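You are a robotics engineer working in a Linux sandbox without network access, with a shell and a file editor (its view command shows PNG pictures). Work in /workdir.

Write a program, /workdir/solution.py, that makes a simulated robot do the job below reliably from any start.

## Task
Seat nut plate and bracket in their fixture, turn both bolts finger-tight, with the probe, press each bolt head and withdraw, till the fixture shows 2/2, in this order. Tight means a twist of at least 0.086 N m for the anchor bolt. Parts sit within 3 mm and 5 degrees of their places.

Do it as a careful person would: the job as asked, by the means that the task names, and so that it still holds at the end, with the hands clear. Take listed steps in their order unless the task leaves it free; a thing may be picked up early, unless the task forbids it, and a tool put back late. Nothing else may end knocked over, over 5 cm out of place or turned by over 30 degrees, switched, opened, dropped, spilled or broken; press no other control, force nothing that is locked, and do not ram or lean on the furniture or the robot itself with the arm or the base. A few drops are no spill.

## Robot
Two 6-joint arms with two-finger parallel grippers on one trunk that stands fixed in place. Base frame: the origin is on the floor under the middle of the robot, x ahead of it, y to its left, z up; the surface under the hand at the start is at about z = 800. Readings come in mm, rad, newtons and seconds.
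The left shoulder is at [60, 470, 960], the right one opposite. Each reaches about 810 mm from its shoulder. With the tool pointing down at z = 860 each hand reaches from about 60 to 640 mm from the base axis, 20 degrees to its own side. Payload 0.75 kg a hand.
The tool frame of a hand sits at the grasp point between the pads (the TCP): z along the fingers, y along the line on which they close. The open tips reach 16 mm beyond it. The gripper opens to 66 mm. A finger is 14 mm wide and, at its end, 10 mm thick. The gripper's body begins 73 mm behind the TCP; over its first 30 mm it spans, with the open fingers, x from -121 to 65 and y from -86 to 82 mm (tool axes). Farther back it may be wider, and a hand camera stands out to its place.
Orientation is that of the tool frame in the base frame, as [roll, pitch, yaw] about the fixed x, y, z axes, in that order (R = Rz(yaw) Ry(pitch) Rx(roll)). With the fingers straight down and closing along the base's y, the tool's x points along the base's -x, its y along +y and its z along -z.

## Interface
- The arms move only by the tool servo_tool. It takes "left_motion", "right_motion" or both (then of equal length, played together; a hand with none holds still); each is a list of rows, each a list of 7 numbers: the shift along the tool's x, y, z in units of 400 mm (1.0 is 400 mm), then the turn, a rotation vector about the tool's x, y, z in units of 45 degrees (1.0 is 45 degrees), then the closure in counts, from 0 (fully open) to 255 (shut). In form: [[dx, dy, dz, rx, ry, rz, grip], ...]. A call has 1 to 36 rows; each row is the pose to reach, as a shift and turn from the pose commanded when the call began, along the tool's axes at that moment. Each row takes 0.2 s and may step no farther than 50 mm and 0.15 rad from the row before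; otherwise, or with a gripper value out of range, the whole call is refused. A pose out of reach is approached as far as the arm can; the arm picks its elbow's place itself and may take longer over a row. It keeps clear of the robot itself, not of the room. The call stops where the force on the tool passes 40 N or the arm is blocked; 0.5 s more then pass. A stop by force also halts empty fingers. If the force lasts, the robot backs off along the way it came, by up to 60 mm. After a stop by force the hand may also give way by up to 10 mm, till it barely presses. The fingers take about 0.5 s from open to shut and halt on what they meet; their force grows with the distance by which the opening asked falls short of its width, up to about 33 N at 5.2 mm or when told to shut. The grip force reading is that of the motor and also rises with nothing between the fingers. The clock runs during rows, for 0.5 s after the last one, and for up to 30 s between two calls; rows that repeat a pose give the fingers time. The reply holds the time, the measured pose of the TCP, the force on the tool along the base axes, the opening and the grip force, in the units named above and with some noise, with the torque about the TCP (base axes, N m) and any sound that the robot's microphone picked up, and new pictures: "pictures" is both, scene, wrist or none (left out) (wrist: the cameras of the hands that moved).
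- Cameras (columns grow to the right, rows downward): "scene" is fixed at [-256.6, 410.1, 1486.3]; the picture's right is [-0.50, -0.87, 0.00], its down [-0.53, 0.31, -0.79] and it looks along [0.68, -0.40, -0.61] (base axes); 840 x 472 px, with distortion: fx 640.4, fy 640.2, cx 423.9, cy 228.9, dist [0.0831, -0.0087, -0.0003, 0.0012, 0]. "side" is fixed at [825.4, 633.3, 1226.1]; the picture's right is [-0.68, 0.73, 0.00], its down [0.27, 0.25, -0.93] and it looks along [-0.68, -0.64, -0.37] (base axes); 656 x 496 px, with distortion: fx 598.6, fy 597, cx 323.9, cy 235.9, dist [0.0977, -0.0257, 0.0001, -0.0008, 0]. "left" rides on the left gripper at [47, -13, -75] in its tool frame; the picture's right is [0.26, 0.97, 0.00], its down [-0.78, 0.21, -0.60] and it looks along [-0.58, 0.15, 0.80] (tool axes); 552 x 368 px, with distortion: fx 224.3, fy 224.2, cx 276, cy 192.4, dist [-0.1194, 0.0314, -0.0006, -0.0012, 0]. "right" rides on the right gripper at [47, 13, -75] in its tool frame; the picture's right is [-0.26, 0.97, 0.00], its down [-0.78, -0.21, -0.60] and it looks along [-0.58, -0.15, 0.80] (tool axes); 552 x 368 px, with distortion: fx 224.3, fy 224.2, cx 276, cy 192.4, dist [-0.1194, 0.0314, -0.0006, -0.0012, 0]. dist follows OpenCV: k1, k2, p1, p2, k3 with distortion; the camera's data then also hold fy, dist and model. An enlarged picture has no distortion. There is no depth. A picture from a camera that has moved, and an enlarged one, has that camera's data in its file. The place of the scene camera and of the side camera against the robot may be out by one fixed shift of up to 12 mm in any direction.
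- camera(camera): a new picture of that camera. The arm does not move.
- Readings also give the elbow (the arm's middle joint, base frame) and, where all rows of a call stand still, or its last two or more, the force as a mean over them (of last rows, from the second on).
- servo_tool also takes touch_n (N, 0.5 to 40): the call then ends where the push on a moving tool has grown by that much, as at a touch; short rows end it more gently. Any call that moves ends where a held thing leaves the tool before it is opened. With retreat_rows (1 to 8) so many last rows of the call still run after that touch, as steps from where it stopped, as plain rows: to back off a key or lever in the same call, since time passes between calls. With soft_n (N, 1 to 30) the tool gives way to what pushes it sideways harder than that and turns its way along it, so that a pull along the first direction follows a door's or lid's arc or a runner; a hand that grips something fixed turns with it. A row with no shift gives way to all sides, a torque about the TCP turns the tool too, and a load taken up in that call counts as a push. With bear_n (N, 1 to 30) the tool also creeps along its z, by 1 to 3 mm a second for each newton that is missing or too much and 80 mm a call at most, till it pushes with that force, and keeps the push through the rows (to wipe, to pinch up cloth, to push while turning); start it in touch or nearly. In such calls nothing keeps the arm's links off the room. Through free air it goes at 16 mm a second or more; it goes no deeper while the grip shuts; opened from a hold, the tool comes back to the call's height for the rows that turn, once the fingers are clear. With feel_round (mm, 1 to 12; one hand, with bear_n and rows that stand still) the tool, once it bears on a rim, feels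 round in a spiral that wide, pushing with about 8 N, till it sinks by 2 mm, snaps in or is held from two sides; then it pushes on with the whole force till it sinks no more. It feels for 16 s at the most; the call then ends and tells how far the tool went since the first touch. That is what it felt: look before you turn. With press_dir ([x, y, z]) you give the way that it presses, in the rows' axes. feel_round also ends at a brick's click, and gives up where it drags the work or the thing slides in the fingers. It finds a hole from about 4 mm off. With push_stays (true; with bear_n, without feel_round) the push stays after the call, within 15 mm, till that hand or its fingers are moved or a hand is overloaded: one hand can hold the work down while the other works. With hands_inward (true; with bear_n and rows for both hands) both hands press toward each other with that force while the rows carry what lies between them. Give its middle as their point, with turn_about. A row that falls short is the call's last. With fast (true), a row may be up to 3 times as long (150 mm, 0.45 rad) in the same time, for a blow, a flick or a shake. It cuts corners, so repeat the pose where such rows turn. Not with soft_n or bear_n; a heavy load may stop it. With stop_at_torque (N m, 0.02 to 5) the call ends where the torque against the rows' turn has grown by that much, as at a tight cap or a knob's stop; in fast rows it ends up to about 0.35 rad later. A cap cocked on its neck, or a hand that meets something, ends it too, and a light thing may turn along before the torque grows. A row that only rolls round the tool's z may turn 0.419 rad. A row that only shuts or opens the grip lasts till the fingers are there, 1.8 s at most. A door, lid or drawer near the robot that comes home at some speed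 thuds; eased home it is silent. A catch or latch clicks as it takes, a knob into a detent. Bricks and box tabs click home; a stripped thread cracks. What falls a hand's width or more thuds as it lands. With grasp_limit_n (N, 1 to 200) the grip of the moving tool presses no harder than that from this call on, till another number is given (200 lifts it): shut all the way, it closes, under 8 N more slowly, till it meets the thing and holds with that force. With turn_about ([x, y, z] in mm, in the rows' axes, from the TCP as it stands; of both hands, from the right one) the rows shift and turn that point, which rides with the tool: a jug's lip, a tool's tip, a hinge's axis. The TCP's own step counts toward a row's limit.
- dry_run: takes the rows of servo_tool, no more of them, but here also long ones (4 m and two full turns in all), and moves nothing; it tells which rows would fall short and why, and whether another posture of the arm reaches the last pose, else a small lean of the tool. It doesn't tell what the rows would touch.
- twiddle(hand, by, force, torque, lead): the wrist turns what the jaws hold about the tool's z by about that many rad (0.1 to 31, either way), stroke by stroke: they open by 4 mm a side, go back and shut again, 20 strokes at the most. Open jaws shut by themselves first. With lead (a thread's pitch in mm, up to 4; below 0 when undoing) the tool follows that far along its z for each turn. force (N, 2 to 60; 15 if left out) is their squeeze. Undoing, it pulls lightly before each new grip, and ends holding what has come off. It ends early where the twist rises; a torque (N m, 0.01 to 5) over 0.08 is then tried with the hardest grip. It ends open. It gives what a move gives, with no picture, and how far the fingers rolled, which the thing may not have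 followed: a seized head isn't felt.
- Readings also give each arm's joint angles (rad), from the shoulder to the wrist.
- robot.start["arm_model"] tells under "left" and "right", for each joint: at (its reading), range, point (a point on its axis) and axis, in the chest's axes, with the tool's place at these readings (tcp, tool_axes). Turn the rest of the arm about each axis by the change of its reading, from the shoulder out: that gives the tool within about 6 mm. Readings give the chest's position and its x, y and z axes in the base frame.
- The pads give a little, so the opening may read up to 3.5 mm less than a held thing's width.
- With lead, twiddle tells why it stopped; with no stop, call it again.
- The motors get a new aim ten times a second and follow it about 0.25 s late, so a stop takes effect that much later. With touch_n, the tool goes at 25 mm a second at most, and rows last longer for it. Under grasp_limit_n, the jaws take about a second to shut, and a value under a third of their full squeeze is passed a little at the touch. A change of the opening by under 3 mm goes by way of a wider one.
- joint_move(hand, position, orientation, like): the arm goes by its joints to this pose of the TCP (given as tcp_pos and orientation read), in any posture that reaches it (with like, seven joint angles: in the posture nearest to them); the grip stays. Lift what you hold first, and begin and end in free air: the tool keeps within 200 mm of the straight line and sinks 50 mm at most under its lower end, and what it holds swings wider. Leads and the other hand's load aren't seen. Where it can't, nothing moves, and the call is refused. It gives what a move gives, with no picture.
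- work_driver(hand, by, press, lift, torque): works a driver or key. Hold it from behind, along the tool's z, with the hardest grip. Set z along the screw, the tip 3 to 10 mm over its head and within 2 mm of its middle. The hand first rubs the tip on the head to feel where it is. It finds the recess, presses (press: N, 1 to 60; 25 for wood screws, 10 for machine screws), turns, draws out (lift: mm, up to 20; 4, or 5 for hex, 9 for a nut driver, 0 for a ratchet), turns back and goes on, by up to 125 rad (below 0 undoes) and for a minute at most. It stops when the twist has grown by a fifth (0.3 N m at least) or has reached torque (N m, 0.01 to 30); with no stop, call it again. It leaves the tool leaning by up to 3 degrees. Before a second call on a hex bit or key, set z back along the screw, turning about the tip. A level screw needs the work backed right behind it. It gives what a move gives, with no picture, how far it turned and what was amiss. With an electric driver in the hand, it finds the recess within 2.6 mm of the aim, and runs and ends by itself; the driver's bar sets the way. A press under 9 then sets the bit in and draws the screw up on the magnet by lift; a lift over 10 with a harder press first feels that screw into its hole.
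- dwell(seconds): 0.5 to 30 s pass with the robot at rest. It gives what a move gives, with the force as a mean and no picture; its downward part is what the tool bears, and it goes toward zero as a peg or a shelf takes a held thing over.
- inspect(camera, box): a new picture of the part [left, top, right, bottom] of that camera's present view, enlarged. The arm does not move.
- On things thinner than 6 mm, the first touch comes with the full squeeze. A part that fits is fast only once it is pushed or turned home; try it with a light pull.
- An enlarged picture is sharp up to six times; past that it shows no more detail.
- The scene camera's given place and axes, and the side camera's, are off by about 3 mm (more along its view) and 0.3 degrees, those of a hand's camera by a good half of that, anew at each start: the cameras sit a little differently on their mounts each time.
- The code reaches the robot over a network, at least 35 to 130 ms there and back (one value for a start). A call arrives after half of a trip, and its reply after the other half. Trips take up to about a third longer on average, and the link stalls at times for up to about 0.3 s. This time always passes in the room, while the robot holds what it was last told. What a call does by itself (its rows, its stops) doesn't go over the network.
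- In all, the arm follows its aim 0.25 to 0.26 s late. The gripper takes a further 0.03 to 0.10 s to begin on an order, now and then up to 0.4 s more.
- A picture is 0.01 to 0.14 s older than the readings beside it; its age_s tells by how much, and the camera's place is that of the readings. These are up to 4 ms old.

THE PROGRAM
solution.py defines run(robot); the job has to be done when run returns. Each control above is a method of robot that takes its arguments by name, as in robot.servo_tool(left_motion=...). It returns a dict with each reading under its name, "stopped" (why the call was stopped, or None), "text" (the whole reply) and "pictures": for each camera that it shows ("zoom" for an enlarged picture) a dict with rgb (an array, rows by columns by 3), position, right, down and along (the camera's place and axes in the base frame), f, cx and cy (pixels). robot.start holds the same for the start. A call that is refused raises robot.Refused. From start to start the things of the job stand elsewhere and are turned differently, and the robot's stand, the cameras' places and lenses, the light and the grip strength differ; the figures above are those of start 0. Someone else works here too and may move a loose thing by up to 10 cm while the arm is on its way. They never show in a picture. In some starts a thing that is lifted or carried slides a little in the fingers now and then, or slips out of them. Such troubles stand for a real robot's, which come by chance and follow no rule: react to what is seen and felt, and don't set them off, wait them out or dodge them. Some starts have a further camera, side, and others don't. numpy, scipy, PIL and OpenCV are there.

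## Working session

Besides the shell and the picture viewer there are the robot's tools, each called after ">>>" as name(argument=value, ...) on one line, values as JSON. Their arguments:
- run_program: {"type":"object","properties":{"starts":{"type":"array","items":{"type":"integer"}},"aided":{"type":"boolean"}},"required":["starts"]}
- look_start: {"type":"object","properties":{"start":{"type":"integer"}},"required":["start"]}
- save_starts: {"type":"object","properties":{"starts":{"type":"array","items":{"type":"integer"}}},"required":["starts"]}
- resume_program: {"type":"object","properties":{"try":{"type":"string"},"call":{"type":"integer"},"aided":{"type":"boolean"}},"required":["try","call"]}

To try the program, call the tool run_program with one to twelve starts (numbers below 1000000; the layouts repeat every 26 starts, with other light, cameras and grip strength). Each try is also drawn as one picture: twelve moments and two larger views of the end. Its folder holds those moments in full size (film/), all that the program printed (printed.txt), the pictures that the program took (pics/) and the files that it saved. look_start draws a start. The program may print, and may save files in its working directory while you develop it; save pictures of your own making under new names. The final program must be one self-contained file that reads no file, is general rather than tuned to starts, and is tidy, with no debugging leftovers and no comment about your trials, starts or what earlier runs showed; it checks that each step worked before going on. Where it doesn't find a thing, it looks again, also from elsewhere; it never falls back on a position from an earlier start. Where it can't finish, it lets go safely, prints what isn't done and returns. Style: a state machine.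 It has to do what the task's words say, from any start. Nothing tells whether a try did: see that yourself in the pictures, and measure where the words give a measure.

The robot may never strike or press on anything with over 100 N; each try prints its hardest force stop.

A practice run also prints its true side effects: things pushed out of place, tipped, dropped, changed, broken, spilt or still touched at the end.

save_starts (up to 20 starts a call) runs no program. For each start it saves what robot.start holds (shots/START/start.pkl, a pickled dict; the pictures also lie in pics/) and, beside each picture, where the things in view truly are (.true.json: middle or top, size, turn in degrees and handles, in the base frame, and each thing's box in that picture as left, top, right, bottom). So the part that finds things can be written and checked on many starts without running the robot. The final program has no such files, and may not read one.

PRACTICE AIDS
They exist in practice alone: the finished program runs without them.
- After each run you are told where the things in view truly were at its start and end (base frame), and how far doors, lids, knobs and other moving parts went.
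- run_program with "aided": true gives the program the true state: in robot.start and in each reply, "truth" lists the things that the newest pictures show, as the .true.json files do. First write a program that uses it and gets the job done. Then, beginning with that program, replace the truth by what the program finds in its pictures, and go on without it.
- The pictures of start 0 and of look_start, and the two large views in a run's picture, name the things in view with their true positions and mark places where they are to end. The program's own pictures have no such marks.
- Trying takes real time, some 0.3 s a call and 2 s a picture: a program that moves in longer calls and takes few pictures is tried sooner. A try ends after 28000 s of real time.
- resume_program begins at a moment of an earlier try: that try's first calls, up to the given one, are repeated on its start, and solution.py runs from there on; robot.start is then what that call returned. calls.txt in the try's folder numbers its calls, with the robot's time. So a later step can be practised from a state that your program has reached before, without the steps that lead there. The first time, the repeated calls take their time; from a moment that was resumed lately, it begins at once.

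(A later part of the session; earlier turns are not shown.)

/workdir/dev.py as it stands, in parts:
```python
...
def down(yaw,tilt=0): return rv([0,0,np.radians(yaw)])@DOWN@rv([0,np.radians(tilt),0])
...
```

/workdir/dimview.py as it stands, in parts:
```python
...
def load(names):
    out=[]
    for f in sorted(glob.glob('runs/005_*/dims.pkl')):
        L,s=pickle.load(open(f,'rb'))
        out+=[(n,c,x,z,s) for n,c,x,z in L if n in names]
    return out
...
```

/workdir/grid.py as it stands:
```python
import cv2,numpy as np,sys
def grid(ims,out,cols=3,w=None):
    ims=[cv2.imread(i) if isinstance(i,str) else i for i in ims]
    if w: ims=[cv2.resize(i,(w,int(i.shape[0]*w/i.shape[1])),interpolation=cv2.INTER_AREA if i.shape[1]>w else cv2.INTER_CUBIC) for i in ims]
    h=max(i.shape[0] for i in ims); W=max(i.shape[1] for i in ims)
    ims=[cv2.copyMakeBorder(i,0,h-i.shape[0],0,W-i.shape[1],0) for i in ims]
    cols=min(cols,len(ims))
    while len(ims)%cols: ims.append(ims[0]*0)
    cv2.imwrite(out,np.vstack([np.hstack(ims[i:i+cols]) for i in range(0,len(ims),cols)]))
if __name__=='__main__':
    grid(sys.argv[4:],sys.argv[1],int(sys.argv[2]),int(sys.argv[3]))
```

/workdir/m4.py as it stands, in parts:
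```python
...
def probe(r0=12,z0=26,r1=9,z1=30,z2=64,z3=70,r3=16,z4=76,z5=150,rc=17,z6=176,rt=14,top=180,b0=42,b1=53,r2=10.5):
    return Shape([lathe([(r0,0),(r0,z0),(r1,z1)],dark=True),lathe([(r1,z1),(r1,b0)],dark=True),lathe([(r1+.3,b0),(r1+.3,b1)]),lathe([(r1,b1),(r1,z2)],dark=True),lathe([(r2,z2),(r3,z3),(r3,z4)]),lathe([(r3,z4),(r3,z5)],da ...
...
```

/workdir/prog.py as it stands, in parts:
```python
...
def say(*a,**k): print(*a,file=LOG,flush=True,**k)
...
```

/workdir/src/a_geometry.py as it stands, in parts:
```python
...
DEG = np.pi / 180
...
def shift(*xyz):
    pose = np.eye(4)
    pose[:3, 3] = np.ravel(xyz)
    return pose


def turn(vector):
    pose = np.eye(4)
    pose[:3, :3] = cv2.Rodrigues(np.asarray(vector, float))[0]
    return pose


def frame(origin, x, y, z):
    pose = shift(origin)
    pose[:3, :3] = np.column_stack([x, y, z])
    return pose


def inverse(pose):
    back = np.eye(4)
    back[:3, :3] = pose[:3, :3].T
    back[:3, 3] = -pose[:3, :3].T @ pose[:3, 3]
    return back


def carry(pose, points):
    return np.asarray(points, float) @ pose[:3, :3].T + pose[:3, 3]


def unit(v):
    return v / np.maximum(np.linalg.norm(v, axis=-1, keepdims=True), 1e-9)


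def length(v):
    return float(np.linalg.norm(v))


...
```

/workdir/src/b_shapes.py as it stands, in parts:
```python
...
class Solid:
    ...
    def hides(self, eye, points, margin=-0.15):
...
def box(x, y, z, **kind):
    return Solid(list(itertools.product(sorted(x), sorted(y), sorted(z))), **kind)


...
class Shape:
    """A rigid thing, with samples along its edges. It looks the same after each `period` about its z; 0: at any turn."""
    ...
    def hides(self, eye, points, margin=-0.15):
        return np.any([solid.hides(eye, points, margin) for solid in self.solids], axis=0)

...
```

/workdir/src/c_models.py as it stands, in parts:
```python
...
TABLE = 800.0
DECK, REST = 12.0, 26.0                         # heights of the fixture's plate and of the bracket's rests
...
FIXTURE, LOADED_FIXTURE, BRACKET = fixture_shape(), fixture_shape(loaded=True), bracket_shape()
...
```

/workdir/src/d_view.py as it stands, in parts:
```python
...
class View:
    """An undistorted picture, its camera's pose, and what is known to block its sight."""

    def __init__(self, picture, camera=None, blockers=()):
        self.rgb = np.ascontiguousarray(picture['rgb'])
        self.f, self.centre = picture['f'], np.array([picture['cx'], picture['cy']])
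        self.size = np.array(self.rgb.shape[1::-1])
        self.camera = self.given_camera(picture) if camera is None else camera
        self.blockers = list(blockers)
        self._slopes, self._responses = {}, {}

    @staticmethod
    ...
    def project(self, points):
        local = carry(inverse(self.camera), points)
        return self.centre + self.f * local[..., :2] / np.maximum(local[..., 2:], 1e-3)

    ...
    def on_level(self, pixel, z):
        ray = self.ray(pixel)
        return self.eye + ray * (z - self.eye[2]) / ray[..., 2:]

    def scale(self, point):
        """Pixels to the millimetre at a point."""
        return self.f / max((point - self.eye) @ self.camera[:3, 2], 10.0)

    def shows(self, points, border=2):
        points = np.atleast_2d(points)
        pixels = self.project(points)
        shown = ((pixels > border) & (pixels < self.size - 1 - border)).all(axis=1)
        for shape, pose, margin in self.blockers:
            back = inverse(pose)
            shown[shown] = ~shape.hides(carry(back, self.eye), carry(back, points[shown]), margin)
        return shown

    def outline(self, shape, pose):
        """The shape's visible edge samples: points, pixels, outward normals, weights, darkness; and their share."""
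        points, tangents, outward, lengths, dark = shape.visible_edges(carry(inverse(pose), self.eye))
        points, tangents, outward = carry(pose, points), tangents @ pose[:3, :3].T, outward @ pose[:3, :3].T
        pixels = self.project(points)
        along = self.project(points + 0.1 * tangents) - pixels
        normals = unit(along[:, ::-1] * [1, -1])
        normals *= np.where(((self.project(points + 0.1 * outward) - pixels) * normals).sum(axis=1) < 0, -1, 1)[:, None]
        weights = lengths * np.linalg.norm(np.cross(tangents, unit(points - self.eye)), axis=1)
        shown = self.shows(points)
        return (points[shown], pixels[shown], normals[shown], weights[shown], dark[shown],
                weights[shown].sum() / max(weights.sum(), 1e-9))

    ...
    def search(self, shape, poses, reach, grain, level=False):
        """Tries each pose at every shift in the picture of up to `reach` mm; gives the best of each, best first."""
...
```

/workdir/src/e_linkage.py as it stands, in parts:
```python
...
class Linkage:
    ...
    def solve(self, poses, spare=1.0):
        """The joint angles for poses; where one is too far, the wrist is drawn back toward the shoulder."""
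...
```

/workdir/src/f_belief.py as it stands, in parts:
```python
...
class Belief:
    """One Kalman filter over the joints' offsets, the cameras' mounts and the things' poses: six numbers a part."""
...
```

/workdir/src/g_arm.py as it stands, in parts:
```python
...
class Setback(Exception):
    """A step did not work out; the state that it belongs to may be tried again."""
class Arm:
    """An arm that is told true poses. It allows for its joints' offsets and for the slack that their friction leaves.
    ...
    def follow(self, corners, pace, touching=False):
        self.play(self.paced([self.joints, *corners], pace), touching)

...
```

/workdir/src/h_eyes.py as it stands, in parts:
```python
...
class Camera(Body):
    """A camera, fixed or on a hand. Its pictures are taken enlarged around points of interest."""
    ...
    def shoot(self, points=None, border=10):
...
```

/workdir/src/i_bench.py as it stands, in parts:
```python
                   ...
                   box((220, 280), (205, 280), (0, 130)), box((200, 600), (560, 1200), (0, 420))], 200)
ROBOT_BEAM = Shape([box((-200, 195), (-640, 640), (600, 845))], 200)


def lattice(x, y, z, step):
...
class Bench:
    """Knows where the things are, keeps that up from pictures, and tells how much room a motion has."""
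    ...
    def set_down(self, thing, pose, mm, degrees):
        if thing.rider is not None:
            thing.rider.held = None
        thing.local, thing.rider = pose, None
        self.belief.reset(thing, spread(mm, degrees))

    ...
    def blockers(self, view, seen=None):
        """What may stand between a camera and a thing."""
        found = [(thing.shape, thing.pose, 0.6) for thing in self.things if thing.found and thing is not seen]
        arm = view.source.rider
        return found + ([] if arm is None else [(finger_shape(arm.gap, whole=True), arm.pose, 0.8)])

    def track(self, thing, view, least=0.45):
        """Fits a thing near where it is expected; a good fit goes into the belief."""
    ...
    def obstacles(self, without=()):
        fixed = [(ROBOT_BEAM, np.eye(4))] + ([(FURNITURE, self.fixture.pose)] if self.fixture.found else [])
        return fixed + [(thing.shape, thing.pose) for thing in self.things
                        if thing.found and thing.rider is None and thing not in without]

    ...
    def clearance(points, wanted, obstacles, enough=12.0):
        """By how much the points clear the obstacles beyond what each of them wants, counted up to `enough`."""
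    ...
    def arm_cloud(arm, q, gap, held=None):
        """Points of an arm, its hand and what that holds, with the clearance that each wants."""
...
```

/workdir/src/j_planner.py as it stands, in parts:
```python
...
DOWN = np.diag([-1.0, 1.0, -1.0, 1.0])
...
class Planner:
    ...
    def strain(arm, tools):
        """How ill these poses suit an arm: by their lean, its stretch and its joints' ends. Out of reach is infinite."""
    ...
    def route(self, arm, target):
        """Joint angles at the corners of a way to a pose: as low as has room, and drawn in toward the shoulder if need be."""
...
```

```bash
cd /workdir
python - <<'E'
s=open('/workdir/src/d_view.py').read()
s=s.replace('''        self.blockers = list(blockers)
        self._slopes, self._responses = {}, {}
''','''        self.blockers, self.source, self.original = [], None, None
        self._slopes, self._responses = {}, {}
''').replace("def __init__(self, picture, camera=None, blockers=()):","def __init__(self, picture, camera=None):")
s=s.replace('''        points = np.atleast_2d(points)
        pixels = self.project(points)
        shown = ((pixels > border) & (pixels < self.size - 1 - border)).all(axis=1)
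''','''        points = np.atleast_2d(points)
        pixels = self.project(points)
        shown = ((pixels > border) & (pixels < self.size - 1 - border)).all(axis=1)
        if self.original is not None:
            shown[shown] = self.original.shows(points[shown], border)
''')
s=s.replace('''    def outline(self, shape, pose):''','''    def from_above(self, points, border, scale):
        """The bench around some points as a camera in the same place would show it if it looked straight down."""
        height = self.eye[2] - TABLE
        low, high = (points[:, :2].min(axis=0) - border - self.eye[:2]), (points[:, :2].max(axis=0) + border - self.eye[:2])
        width, depth = ((high - low) * scale).astype(int)
        top = View(dict(rgb=np.zeros((depth, width, 3), np.uint8), f=scale * height, cx=-low[0] * scale, cy=high[1] * scale),
                   frame(self.eye, X, -Y, -Z))
        ground = top.on_level(np.dstack(np.meshgrid(np.arange(width), np.arange(depth))), TABLE)
        smooth = cv2.GaussianBlur(self.rgb, (0, 0), max(0.35 * self.scale(points.mean(axis=0)) / scale, 0.3))
        top.rgb = cv2.remap(smooth, self.project(ground).astype(np.float32), None, cv2.INTER_LINEAR,
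                            borderMode=cv2.BORDER_REPLICATE)
        top.original = self
        return top

    def outline(self, shape, pose):''')
open('/workdir/src/d_view.py','w').write(s)
s=open('/workdir/src/i_bench.py').read()
s=s.replace("ROBOT_BEAM = Shape([box((-200, 195), (-640, 640), (600, 845))], 200)\n","ROBOT_BEAM = Shape([box((-200, 195), (-640, 640), (600, 845))], 200)\nUNSEEN = Shape([box((215, 1000), (-1000, 1000), (600, TABLE + 185))], 400)       # wherever the probe might stand\n")
s=s.replace('''        return fixed + [(thing.shape''','''        fixed += [] if self.probe.found else [(UNSEEN, np.eye(4))]
        return fixed + [(thing.shape''')
open('/workdir/src/i_bench.py','w').write(s)
E
cat > src/k_scout.py <<'E'


# ---------------------------------------------------------------- looking for things

class Scout:
    """Carries the hands' cameras about and finds the things on the bench."""
    SIGHT = unit(np.array([-0.15, 0.0, 1.0]))       # the middle of what a hand's camera sees past the fingers

    def __init__(self, robot):
        self.robot, self.belief = robot, Belief()
        self.bench = Bench(self.belief)
        self.arms = [Arm(robot, side, self.belief) for side in ('left', 'right')]
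        self.cameras = {arm: Camera(robot, arm.side, self.belief, arm) for arm in self.arms}
        self.fixed_cameras = [Camera(robot, name, self.belief) for name in ('scene', 'side') if name in robot.start['pictures']]
        self.planner = Planner(self.bench, self.arms)

    @staticmethod
    def rest_pose(arm):
        return shift(arm.linkage.shoulder + (230, 0, 130)) @ DOWN

    def at_rest(self, arm):
        return length(arm.pose[:3, 3] - self.rest_pose(arm)[:3, 3]) < 40

    def park(self, arm):
        if not self.at_rest(arm):
            arm.follow(self.planner.route(arm, self.rest_pose(arm)), 40)

    def travel(self, arm, target):
        for other in self.arms:
            if other is not arm:
                self.park(other)
        arm.follow(self.planner.route(arm, target), 14 if arm.held else 40)

    def go_see(self, point, distance, arms=None, along=-Z, turned=0.0, thing=None):
        """Brings a hand's camera to where it sees a point: if it can, along that direction and turned so about it."""
        aims = np.array([turn(Z * heading) @ turn(Y * tilt) @ turn(Z * (roll - heading)) @ DOWN
                         for tilt in np.array([0, 15, 30, 45]) * DEG for heading in np.arange(12 if tilt else 1) * 30 * DEG
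                         for roll in np.arange(8) * 45 * DEG])
        sights = aims[:, :3, :3] @ self.SIGHT
        wishes = 12 * (1 - sights @ along) + 1.5 * (1 + aims[:, :2, 0] @ (np.cos(turned), np.sin(turned)))
        options = []
        for arm, stretch in itertools.product(arms or self.arms, (1, 1.25, 1.6)):
            poses = shift(point) @ aims @ shift(-self.cameras[arm].local[:3, 3] - stretch * distance * self.SIGHT)
            costs = self.planner.strain(arm, poses, upright=0) + wishes + 5 * (stretch - 1) + 1.0 * self.at_rest(arm)
            options += [(cost, arm, pose) for cost, pose in zip(costs, poses) if cost < np.inf]
        obstacles = self.bench.obstacles()
        solids = [(other.shape, inverse(other.pose)) for other in self.bench.things
                  if other.found and other.rider is None and other is not thing]
        for _, arm, pose in sorted(options, key=lambda option: option[0]):
            eye = carry(pose, self.cameras[arm].local[:3, 3])
            target = (point + 12 * unit(eye - point))[None]
            if any(shape.hides(carry(back, eye), carry(back, target), 4)[0] for shape, back in solids):
                continue
            if self.bench.clearance(*self.bench.arm_cloud(arm, arm.linkage.solve(pose), arm.gap, arm.held), obstacles) >= 12:
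                self.travel(arm, pose)
                return arm
        raise Setback('no hand can get a view of the place')

    def look(self, arm, *things, border=12):
        """One picture around some things, and whether each was found in it."""
        view = self.cameras[arm].shoot(np.vstack([carry(thing.pose, thing.shape.corners) for thing in things]), border)
        return [self.bench.track(thing, view) for thing in things]

    def picture(self, camera, points=None, border=10):
        view = camera.shoot(points, border)
        if view is not None:
            view.blockers = self.bench.blockers(view)
        return view

    def find_fixture(self):
        """Looks along the bench till the fixture shows."""
        fixture = self.bench.fixture
        for turns, x, y in itertools.product((np.arange(-2, 3), np.arange(-60, 60)), (400, 500, 320), (0, 220, -220)):
            arm = self.go_see(np.array([x, y, TABLE]), 400)
            view = self.picture(self.cameras[arm], [(x, y, TABLE)], 260)
            places = [(x + dx, y + dy, TABLE) for dx in (-80, 0, 80) for dy in range(-200, 201, 100)]
            top = view.from_above(np.array(places), 170, 0.8)
            fits = [fit for place in places for fit in
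                    top.search(FIXTURE, [shift(place) @ turn(Z * k * 3 * DEG) for k in turns], 55, 2.5, level=True)[:1]]
            for fit in sorted(fits, key=lambda fit: -fit.support * min(fit.seen + 0.3, 1))[:2]:
                say('   fixture candidate', fit.pose[:3, 3], fit.support, fit.seen)
                self.bench.set_down(fixture, fit.pose, (40, 40, 0.3), (0.1, 0.1, 4))
                if self.calibrate_on_fixture(arm, fit):
                    return True
                fixture.local = None
        return False
E
grep -n "def strain" -A10 src/j_planner.py | head -3; python - <<'E'
import pickle,numpy as np
np.set_printoptions(suppress=True,precision=0,linewidth=200)
for s in range(0,40,3):
    d=pickle.load(open(f'/workdir/shots/{s}/start.pkl','rb')); print(s,d['left_tcp_pos'],d['right_tcp_pos'],np.array(d['pictures']['scene']['position']),np.array(d['pictures']['side']['position']) if 'side' in d['pictures'] else None)
E
```

```text
62:    def strain(arm, tools):
63-        """How ill these poses suit an arm: by their lean, its stretch and its joints' ends. Out of reach is infinite."""
64-        linkage = arm.linkage
0 [303.2, 288.4, 1174.9] [290.0, 2.6, 1046.7] [-257.  410. 1486.] [ 825.  633. 1226.]
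3 [274.2, 224.9, 1150.0] [289.3, -19.5, 1047.3] [ 546.  600. 1586.] [ 820. -351. 1282.]
6 [334.2, 117.3, 1048.4] [271.6, -101.2, 1081.7] [1031.   -8. 1480.] [ 651. -647. 1307.]
9 [312.9, 166.1, 1095.0] [283.3, -62.9, 1048.5] [ 948.  798. 1703.] [  571. -1004.  1322.]
12 [282.5, 65.3, 1048.9] [363.9, -302.0, 1072.6] [ 838.  275. 1530.] [ 562.  755. 1186.]
15 [290.2, 9.9, 1048.3] [324.1, -265.3, 1113.2] [ 924. -679. 1693.] [ 487.  647. 1305.]
18 [312.0, 167.0, 1049.2] [282.2, -65.3, 1048.4] [ 714.  974. 1669.] [  686. -1387.  1508.]
21 [264.3, 120.0, 1102.4] [268.8, -108.7, 1071.0] [ 779.   20. 1654.] [ 658. -624. 1189.]
24 [278.8, 219.8, 1159.2] [282.5, -65.1, 1047.7] [ 770. -383. 1620.] [ 630. 1208. 1402.]
27 [267.3, 113.0, 1097.3] [269.3, -108.2, 1076.3] [ 473.  660. 1493.] [ 239. -735. 1292.]
30 [288.7, 206.2, 1110.7] [286.4, -45.9, 1068.6] [ 235.  845. 1410.] [ 586. -525. 1132.]
33 [275.4, 92.7, 1111.0] [311.6, -168.1, 1083.8] [ 392. -720. 1397.] [ 869.  495. 1252.]
36 [273.3, 317.0, 1173.4] [290.2, -6.2, 1047.1] [ 680.  710. 1611.] [  48.  992. 1311.]
39 [267.9, 110.9, 1096.1] [322.4, -146.4, 1049.3] [1089.  439. 1814.] [ 737.  721. 1210.]
```

```bash
cd /workdir && wc -l src/*.py *.py && cat mk.py prog.py tools.py
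```

```text
    85 src/a_geometry.py
   110 src/b_shapes.py
    62 src/c_models.py
   194 src/d_view.py
    44 src/e_linkage.py
    72 src/f_belief.py
   150 src/g_arm.py
    56 src/h_eyes.py
   108 src/i_bench.py
   165 src/j_planner.py
    86 src/k_scout.py
    85 src/l_hands.py
    31 dev.py
    38 dimfit.py
    15 dimview.py
    11 grid.py
    23 hy.py
    10 hy2.py
     8 m1.py
    48 m10.py
    17 m2.py
    14 m3.py
    32 m4.py
    24 m5.py
     8 m6.py
    19 m7.py
    34 m8.py
    48 m9.py
     4 mk.py
     9 mkstate.py
    12 mont.py
    54 prog.py
    18 reach.py
  1236 solution.py
     8 state.py
    17 summ.py
    22 t1.py
    13 t2.py
    24 t3.py
    19 t4.py
    33 t5.py
    36 test1.py
    67 test2.py
    23 tools.py
  3192 total
import sys
from tools import src
names=sys.argv[1] if len(sys.argv)>1 else ''
open('solution.py','w').write(src(*names)+''.join('\n'+open(f).read() for f in sys.argv[2:]))
import pickle,time,traceback
LOG=open('log.txt','w')
def say(*a,**k): print(*a,file=LOG,flush=True,**k)
np.set_printoptions(linewidth=200,suppress=True,precision=2)
def tw(t): return np.r_[t[:3],t[3:]/DEG].round(2)
class Spy:
    def __init__(s,r): s.r=r; s.start=r.start; s.Refused=r.Refused; s.n=0; s.truth=r.start.get('truth')
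    def __getattr__(s,k):
        def f(**kw):
            s.n+=1; r=getattr(s.r,k)(**kw); s.truth=r.get('truth',s.truth)
            extra=[x for x in r['text'].split('\n') if not x.startswith(('left_','right_','chest','t:','taken','stops so far')) and 'joints allow' not in x and 'of its own' not in x]
            if extra: say('   ',s.n,k,'TEXT',extra)
            return r
        return f
SPY=None
def draw(view,items,text):
    im=view.rgb[:,:,::-1].copy()
    for n,(shape,pose) in enumerate(items):
        for p in view.outline(shape,pose)[1]: cv2.circle(im,tuple(np.round(p*16).astype(int).tolist()),10,[(0,0,255),(0,200,0)][n],-1,cv2.LINE_AA,4)
    cv2.putText(im,text,(5,22),0,.7,(0,0,0),4); cv2.putText(im,text,(5,22),0,.7,(0,255,255),1)
    return im
_locate=View.locate; NAMES={FIXTURE:'fix',LOADED_FIXTURE:'fixL',PLATE:'plate',BRACKET:'bracket',BOLT:'bolt',PROBE:'probe',HOLDER:'holder',BLOCK:'block'}
def locate(v,shape,expected,doubt):
    f=_locate(v,shape,expected,doubt); n=NAMES.get(shape,'?')
    say('   ',SPY.n,'fit',n,'sup %.2f seen %.2f'%(f.support,f.seen),tw(twist_between(expected,f.pose)),'sd',tw(np.sqrt(np.diag(doubt))))
    cv2.imwrite('f%03d_%s.jpg'%(SPY.n,n),draw(v,[(shape,f.pose)],'%d %s %.2f'%(SPY.n,n,f.support)))
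    return f
View.locate=locate
_settle=Arm.settle
def settle(a,target,point=(0,0,10),**k):
    n=SPY.n; m0=a.miss(target,point); r=_settle(a,target,point,**k); say('   ',SPY.n,'settle',SPY.n-n,tw(m0),'->',tw(a.miss(target,point)),'z %.1f'%a.pose[2,3],'F',a.force); return r
Arm.settle=settle
_gap=Arm.set_gap
def set_gap(a,gap,**k): _gap(a,gap,**k); say('   ',SPY.n,'gap asked %.1f got %.1f'%(gap,a.gap))
Arm.set_gap=set_gap
def from_truth(H,truth):
    b=H.bench; bolts=iter(b.bolts); rng=np.random.default_rng(0)
    for x in truth:
        t={'bracket fixture':b.fixture,'nut plate':b.plate,'anchor bracket':b.bracket,'probe':b.probe,'bolt block':b.block}.get(x['name']) or (next(bolts) if x['name']=='anchor bolt' else None)
        if t: b.set_down(t,shift(*x['centre'][:2],800)@turn(Z*(x['yaw']+90)*DEG),(2,2,.3),(.2,.2,20 if t.shape is BOLT else 1))
    b.set_down(b.holder,b.fixture.pose@shift(57.5,-190,0),1,.3)
def run(robot):
    global SPY
    SPY=Spy(robot)
    try: test(SPY)
    except Exception: say(traceback.format_exc()); print('EXC')
_play=Arm.play
def play(a,path,*p,**k):
    q0=a.joints.copy()
    try: _play(a,path,*p,**k)
    finally:
        if VERBOSE: say('     ',SPY.n,'play',len(path),'go',tw(twist_between(a.linkage.tool(q0),a.linkage.tool(path[-1])))[:3].round(1),'left',tw(twist_between(a.pose,a.linkage.tool(path[-1]))).round(1),'dq',((path[-1]-q0)*1000).round().astype(int),'e',((path[-1]-a.joints)*1000).round().astype(int),'F',a.force.round().astype(int))
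Arm.play=play
VERBOSE=True
import glob,pickle
def src(*names):
    return ''.join(open(f).read() for f in sorted(glob.glob('/workdir/src/*.py')) if not names or f.split('/')[-1][0] in names)
from grid import grid
import cv2,numpy as np
def draw(view,items,k=1.0,text=None):
    im=cv2.resize(view.rgb[:,:,::-1],None,fx=k,fy=k,interpolation=cv2.INTER_CUBIC)
    for n,(shape,pose) in enumerate(items):
        _,px,nr,w,dark,_=view.outline(shape,pose)
        for p,d in zip(px,dark):
            cv2.circle(im,tuple(np.round(((p+.5)*k-.5)*16).astype(int).tolist()),14,[(0,0,255),(0,200,0),(255,0,255),(255,128,0)][n%4],-1,cv2.LINE_AA,4)
    if text: cv2.putText(im,text,(5,22),0,.7,(0,0,0),4); cv2.putText(im,text,(5,22),0,.7,(0,255,255),1)
    return im
def rect(view,pose,xr,yr,k=5,gridmm=10):
    xs=np.arange(xr[0],xr[1],1/k); ys=np.arange(yr[1],yr[0],-1/k)
    P=np.stack([*np.meshgrid(xs,ys),np.zeros((len(ys),len(xs)))],-1)@pose[:3,:3].T+pose[:3,3]
    im=cv2.remap(view.rgb[:,:,::-1],view.project(P).astype(np.float32),None,cv2.INTER_CUBIC)
    o=im.copy()
    for x in range(int(np.ceil(xr[0]/gridmm))*gridmm,int(xr[1]),gridmm):
        u=int(round((x-xr[0])*k)); cv2.line(o,(u,0),(u,9999),(0,0,255),1); cv2.putText(im,str(x),(u+2,12),0,.4,(255,0,0),1);cv2.putText(o,str(x),(u+2,12),0,.4,(255,0,0),1)
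    for y in range(int(np.ceil(yr[0]/gridmm))*gridmm,int(yr[1]),gridmm):
        v=int(round((yr[1]-y)*k)); cv2.line(o,(0,v),(9999,v),(0,0,255),1); cv2.putText(im,str(y),(2,v-2),0,.4,(255,0,0),1);cv2.putText(o,str(y),(2,v-2),0,.4,(255,0,0),1)
    return cv2.addWeighted(im,.65,o,.35,0)
```

```bash
cd /workdir && cat src/a_*.py src/b_*.py src/c_*.py
```

```text
import itertools

import cv2
import numpy as np
from scipy.spatial import ConvexHull
from scipy.spatial.transform import Rotation

DEG = np.pi / 180
X, Y, Z = np.eye(3)


# ---------------------------------------------------------------- geometry (mm, rad, 4 x 4 poses)

def shift(*xyz):
    pose = np.eye(4)
    pose[:3, 3] = np.ravel(xyz)
    return pose


def turn(vector):
    pose = np.eye(4)
    pose[:3, :3] = cv2.Rodrigues(np.asarray(vector, float))[0]
    return pose


def frame(origin, x, y, z):
    pose = shift(origin)
    pose[:3, :3] = np.column_stack([x, y, z])
    return pose


def inverse(pose):
    back = np.eye(4)
    back[:3, :3] = pose[:3, :3].T
    back[:3, 3] = -pose[:3, :3].T @ pose[:3, 3]
    return back


def carry(pose, points):
    return np.asarray(points, float) @ pose[:3, :3].T + pose[:3, 3]


def unit(v):
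    return v / np.maximum(np.linalg.norm(v, axis=-1, keepdims=True), 1e-9)


def length(v):
    return float(np.linalg.norm(v))


def rotation_vector(pose):
    return Rotation.from_matrix(pose[:3, :3]).as_rotvec()


def nudged(pose, twist):
    """The pose, shifted by twist[:3] and turned about its own origin by twist[3:], both in the outer axes."""
    moved = turn(twist[3:]) @ pose
    moved[:3, 3] = pose[:3, 3] + twist[:3]
    return moved


def twist_between(start, end):
    return np.r_[end[:3, 3] - start[:3, 3], rotation_vector(end @ inverse(start))]


def cross_matrix(v):
    return np.array([[0, -v[2], v[1]], [v[2], 0, -v[0]], [-v[1], v[0], 0]])


def lever(arm):
    """Maps a twist about one point to the same motion about a point that lies `arm` from it."""
    matrix = np.eye(6)
    matrix[:3, 3:] = -cross_matrix(arm)
    return matrix


def spread(mm, degrees, axes=np.eye(4)):
    """The covariance of a twist, from its standard deviations along and about the axes of a pose."""
    sigma = np.r_[np.broadcast_to(mm, 3), np.broadcast_to(degrees, 3) * DEG]
    scaled = np.kron(np.eye(2), axes[:3, :3]) * sigma
    return scaled @ scaled.T


def wrapped(angle, period=2 * np.pi):
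    return (angle + period / 2) % period - period / 2


# ---------------------------------------------------------------- shapes made of convex solids

class Solid:
    """A convex solid. A dark one is darker than what surrounds it; a flat mark has no sides."""

    def __init__(self, corners, dark=False, mark=False, creases=True):
        self.corners = np.asarray(corners, float)
        self.low, self.high = self.corners.min(axis=0), self.corners.max(axis=0)
        self.dark, self.mark, self.creases = dark, mark, creases
        self.hull = ConvexHull(self.corners)
        self.planes = np.unique(self.hull.equations.round(5), axis=0)

    def distance(self, points):
        """A lower bound of each point's distance from the solid; below 0 inside it."""
        return (points @ self.planes[:, :3].T + self.planes[:, 3]).max(axis=1)

    def hides(self, eye, points, margin=-0.15):
        at_eye = self.planes[:, :3] @ eye + self.planes[:, 3] - margin
        at_point = points @ self.planes[:, :3].T + self.planes[:, 3] - margin
        with np.errstate(divide='ignore', invalid='ignore'):
            share = at_eye / (at_eye - at_point)
        enters = np.where((at_eye > 0) & (at_point <= 0), share, 0).max(axis=1)
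        leaves = np.where((at_eye <= 0) & (at_point > 0), share, 1).min(axis=1)
        return (enters < leaves) & ~((at_eye > 0) & (at_point > 0)).any(axis=1)

    def edge_samples(self, step):
        """Rows of point, tangent, the two faces' normals, length, is a crease, is dark."""
        rows, normals = [], self.hull.equations[:, :3]
        for face, others in enumerate(self.hull.neighbors):
            for other in others[others > face]:
                bend = normals[face] @ normals[other]
                a, b = self.corners[np.intersect1d(self.hull.simplices[face], self.hull.simplices[other])]
                if bend > 0.9998 or length(b - a) < 0.3:
                    continue
                count = max(1, round(length(b - a) / step))
                for share in (np.arange(count) + 0.5) / count:
                    rows.append(np.r_[a + share * (b - a), unit(b - a), normals[face], normals[other],
                                      length(b - a) / count, self.creases and bend < 0.8, self.dark])
        return np.array(rows)


def box(x, y, z, **kind):
    return Solid(list(itertools.product(sorted(x), sorted(y), sorted(z))), **kind)


def prism(outline, z, **kind):
    return Solid([(x, y, level) for x, y in outline for level in z], **kind)


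def lathe(profile, at=(0, 0), sides=28, **kind):
    """A solid of revolution from (radius, height) pairs."""
    angles = np.arange(sides) * 2 * np.pi / sides
    return Solid([(at[0] + r * np.cos(a), at[1] + r * np.sin(a), z) for r, z in profile for a in angles], **kind)


def disc(radius, z, at=(0, 0), **kind):
    return lathe([(radius, z - 0.05), (radius, z + 0.05)], at, sides=16, mark=True, **kind)


def rounded(half_x, half_y, radius):
    arc = np.linspace(0, np.pi / 2, 4)
    return [(sx * (half_x - radius + radius * np.cos(a)), sy * (half_y - radius + radius * np.sin(a)))
            for sx in (-1, 1) for sy in (-1, 1) for a in arc]


class Shape:
    """A rigid thing, with samples along its edges. It looks the same after each `period` about its z; 0: at any turn."""

    def __init__(self, solids, step, period=2 * np.pi):
        self.solids = [solid for solid in solids if not solid.mark]
        self.corners = np.vstack([solid.corners for solid in self.solids])
        self.low, self.high = self.corners.min(axis=0), self.corners.max(axis=0)
        self.middle, self.radius = (self.low + self.high) / 2, length(self.high - self.low) / 2
        self.period = period
        kept = []
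        for solid in solids:
            rows = solid.edge_samples(step)
            point, first, second = rows[:, :3], rows[:, 6:9], rows[:, 9:12]
            others = [other for other in self.solids if other is not solid]
            if solid.mark:
                rows = rows[~self.covers(others, point + 0.3 * (first + second))]
            elif others:
                a, b, both = (self.covers(others, point + 0.2 * v) for v in (first - second, second - first, first + second))
                rows = rows[~((a | b) & ~both | a & b)]
            kept.append(rows)
        self.edges = np.vstack(kept)
        self.cloud = self.edges[np.unique(np.round(self.edges[:, :3] / 7), axis=0, return_index=True)[1], :3]

    @staticmethod
    def covers(solids, points):
        return np.any([solid.distance(points) < 0 for solid in solids], axis=0)

    def hides(self, eye, points, margin=-0.15):
        return np.any([solid.hides(eye, points, margin) for solid in self.solids], axis=0)

    def distance(self, points):
        return np.min([solid.distance(points) for solid in self.solids], axis=0)

    def visible_edges(self, eye):
        """Points, tangents, outward directions, lengths and darkness of the edges that face the eye."""
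        edges = self.edges
        sight = eye - edges[:, :3]
        first, second = (edges[:, 6:9] * sight).sum(axis=1) > 0, (edges[:, 9:12] * sight).sum(axis=1) > 0
        outline = first != second
        keep = outline | first & second & (edges[:, 13] > 0)
        keep[keep] = ~self.hides(eye, edges[keep, :3])
        edges = edges[keep]
        return edges[:, :3], edges[:, 3:6], edges[:, 6:9] + edges[:, 9:12], edges[:, 12], edges[:, 14] * outline[keep]


# ---------------------------------------------------------------- the things of the job, each standing on z = 0

TABLE = 800.0
DECK, REST = 12.0, 26.0                         # heights of the fixture's plate and of the bracket's rests
NEST_X, HOLE_Y = -17.8, 30.0                    # the two bolt holes, on the fixture
PINS = ((-25.9, 70.0), (-7.9, -70.0))
BRACKET_X, SHEET = -10.8, 2.2                   # the seated bracket's origin, and its thickness
SHANK, BOLT_TOP, PITCH = 16.0, 26.0, 1.5
SCREEN = ((38.8, 50.0, 82.4), (38.8, -50.0, 82.4), (38.8, -50.0, 60.5), (38.8, 50.0, 60.5))


def fixture_shape(loaded=False):
    solids = [box((-67.3, 67.3), (-105, 105), (0, DECK)), box((38.8, 66), (-59.3, 59.3), (DECK, 87)),
              box((-61.4, -50.5), (-55, 55), (DECK - 0.05, DECK + 0.05), dark=True, mark=True),
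              box((38.75, 38.85), (-50, 50), (60.5, 82.4), dark=True, mark=True)]
    black = dict(dark=True, creases=False)
    for side, pin in zip((1, -1), PINS):
        solids += [lathe([(4, REST), (4, REST + 11), (1.8, REST + 16.8)], pin, 16)]
        solids += [lathe([(5, DECK), (5, DECK + 1)], (x, side * 95.2), 16, **black) for x in (-57.6, 57.6)]
        if not loaded:
            solids += [lathe([(10.8, DECK), (10.8, REST - 0.4)], pin, dark=True),
                       box((NEST_X - 16.7, NEST_X + 16.7), (side * 50.9, side * 55.7), (DECK, 18.8), **black)]
            solids += [box((NEST_X + k * 12.9, NEST_X + k * 16.7), (side * 34.4, side * 50.9), (DECK, 18.8), **black)
                       for k in (1, -1)]
    return Shape(solids, 3)


def bracket_shape():
    half = [(-31, 73), (-19, 85), (28, 85), (31, 82)]
    solids = [prism(half + [(x, -y) for x, y in half], (0, SHEET))]
    solids += [Solid([(x, side * y, z) for x in (28, 31) for side in (1, -1) for y, z in outline])
               for outline in (((80, SHEET), (80, 13.6), (40, 19.7)), ((40, 19.69), (24, 37.8)))]
    solids += [disc(6.3, SHEET, (NEST_X - BRACKET_X, y)) for y in (-HOLE_Y, HOLE_Y)]
    solids += [disc(4.8, SHEET, (x - BRACKET_X, y)) for x, y in PINS]
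    solids += [box((-21, 28), (y - 1.9, y + 1.9), (SHEET - 0.05, SHEET + 0.05), mark=True) for y in (-52.2, 0, 52.2)]
    solids += [Solid([(x + e, y, 24.4 + z) for e in (-0.05, 0.05) for y, z in rounded(13, 5.4, 4.5)], mark=True)
               for x in (28, 31)]
    return Shape(solids, 3)


def finger_shape(gap, whole=False):
    """Both fingers, in the tool's frame: their tapering ends, or the whole of them."""
    levels = [((8.7, -1.3), (0, 1.7), 15.5), ((18.8, -19.4), (5, 24.4), -36)]
    levels += [((28, -28), (5, 25.7), -50), ((28, -28), (5, 25.7), -70)] if whole else []
    return Shape([Solid([(x, side * (gap / 2 + y), z) for xs, ys, z in levels for x in xs for y in ys],
                        dark=True, creases=False) for side in (1, -1)], 30 if whole else 1.5)


FIXTURE, LOADED_FIXTURE, BRACKET = fixture_shape(), fixture_shape(loaded=True), bracket_shape()
PLATE = Shape([prism(rounded(11.9, 50, 2.5), (0, 14))] + [disc(6.1, 14, (0, y)) for y in (-HOLE_Y, HOLE_Y)], 2.5, np.pi)
BOLT = Shape([lathe([(4.2, 0), (4.9, 0.8), (4.9, SHANK)], sides=20),
              lathe([(11, SHANK), (11, SHANK + 1.2), (7.5, SHANK + 2.3)]),
              lathe([(8.08, SHANK + 1.8), (8.08, BOLT_TOP - 0.5)], sides=6)], 1.2, np.pi / 3)
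PROBE = Shape([lathe([(13, 0), (13, 26), (9, 30)], dark=True), lathe([(9, 30), (9, 42)], dark=True),
               lathe([(9.3, 42), (9.3, 57)]), lathe([(9, 57), (9, 68)], dark=True),
               lathe([(10.5, 68), (17, 79), (17, 85)]), lathe([(16, 85), (16, 153)], dark=True),
               lathe([(17, 153), (17, 176), (14, 180)])], 3, 0)
HOLDER = Shape([box((-35, 35), (-35, 35), (0, 7.8), dark=True), lathe([(21.1, 7.8), (21.1, 58.3)]), disc(17.3, 58.3),
                box((-33.3, -23.1), (-20, 20), (7.75, 7.85), mark=True)], 3)
BLOCK = Shape([prism(rounded(16, 40, 3), (0, 21.8))] + [disc(5.8, 21.8, (0, y), dark=True) for y in (-22, 22)], 2.5, np.pi)
```

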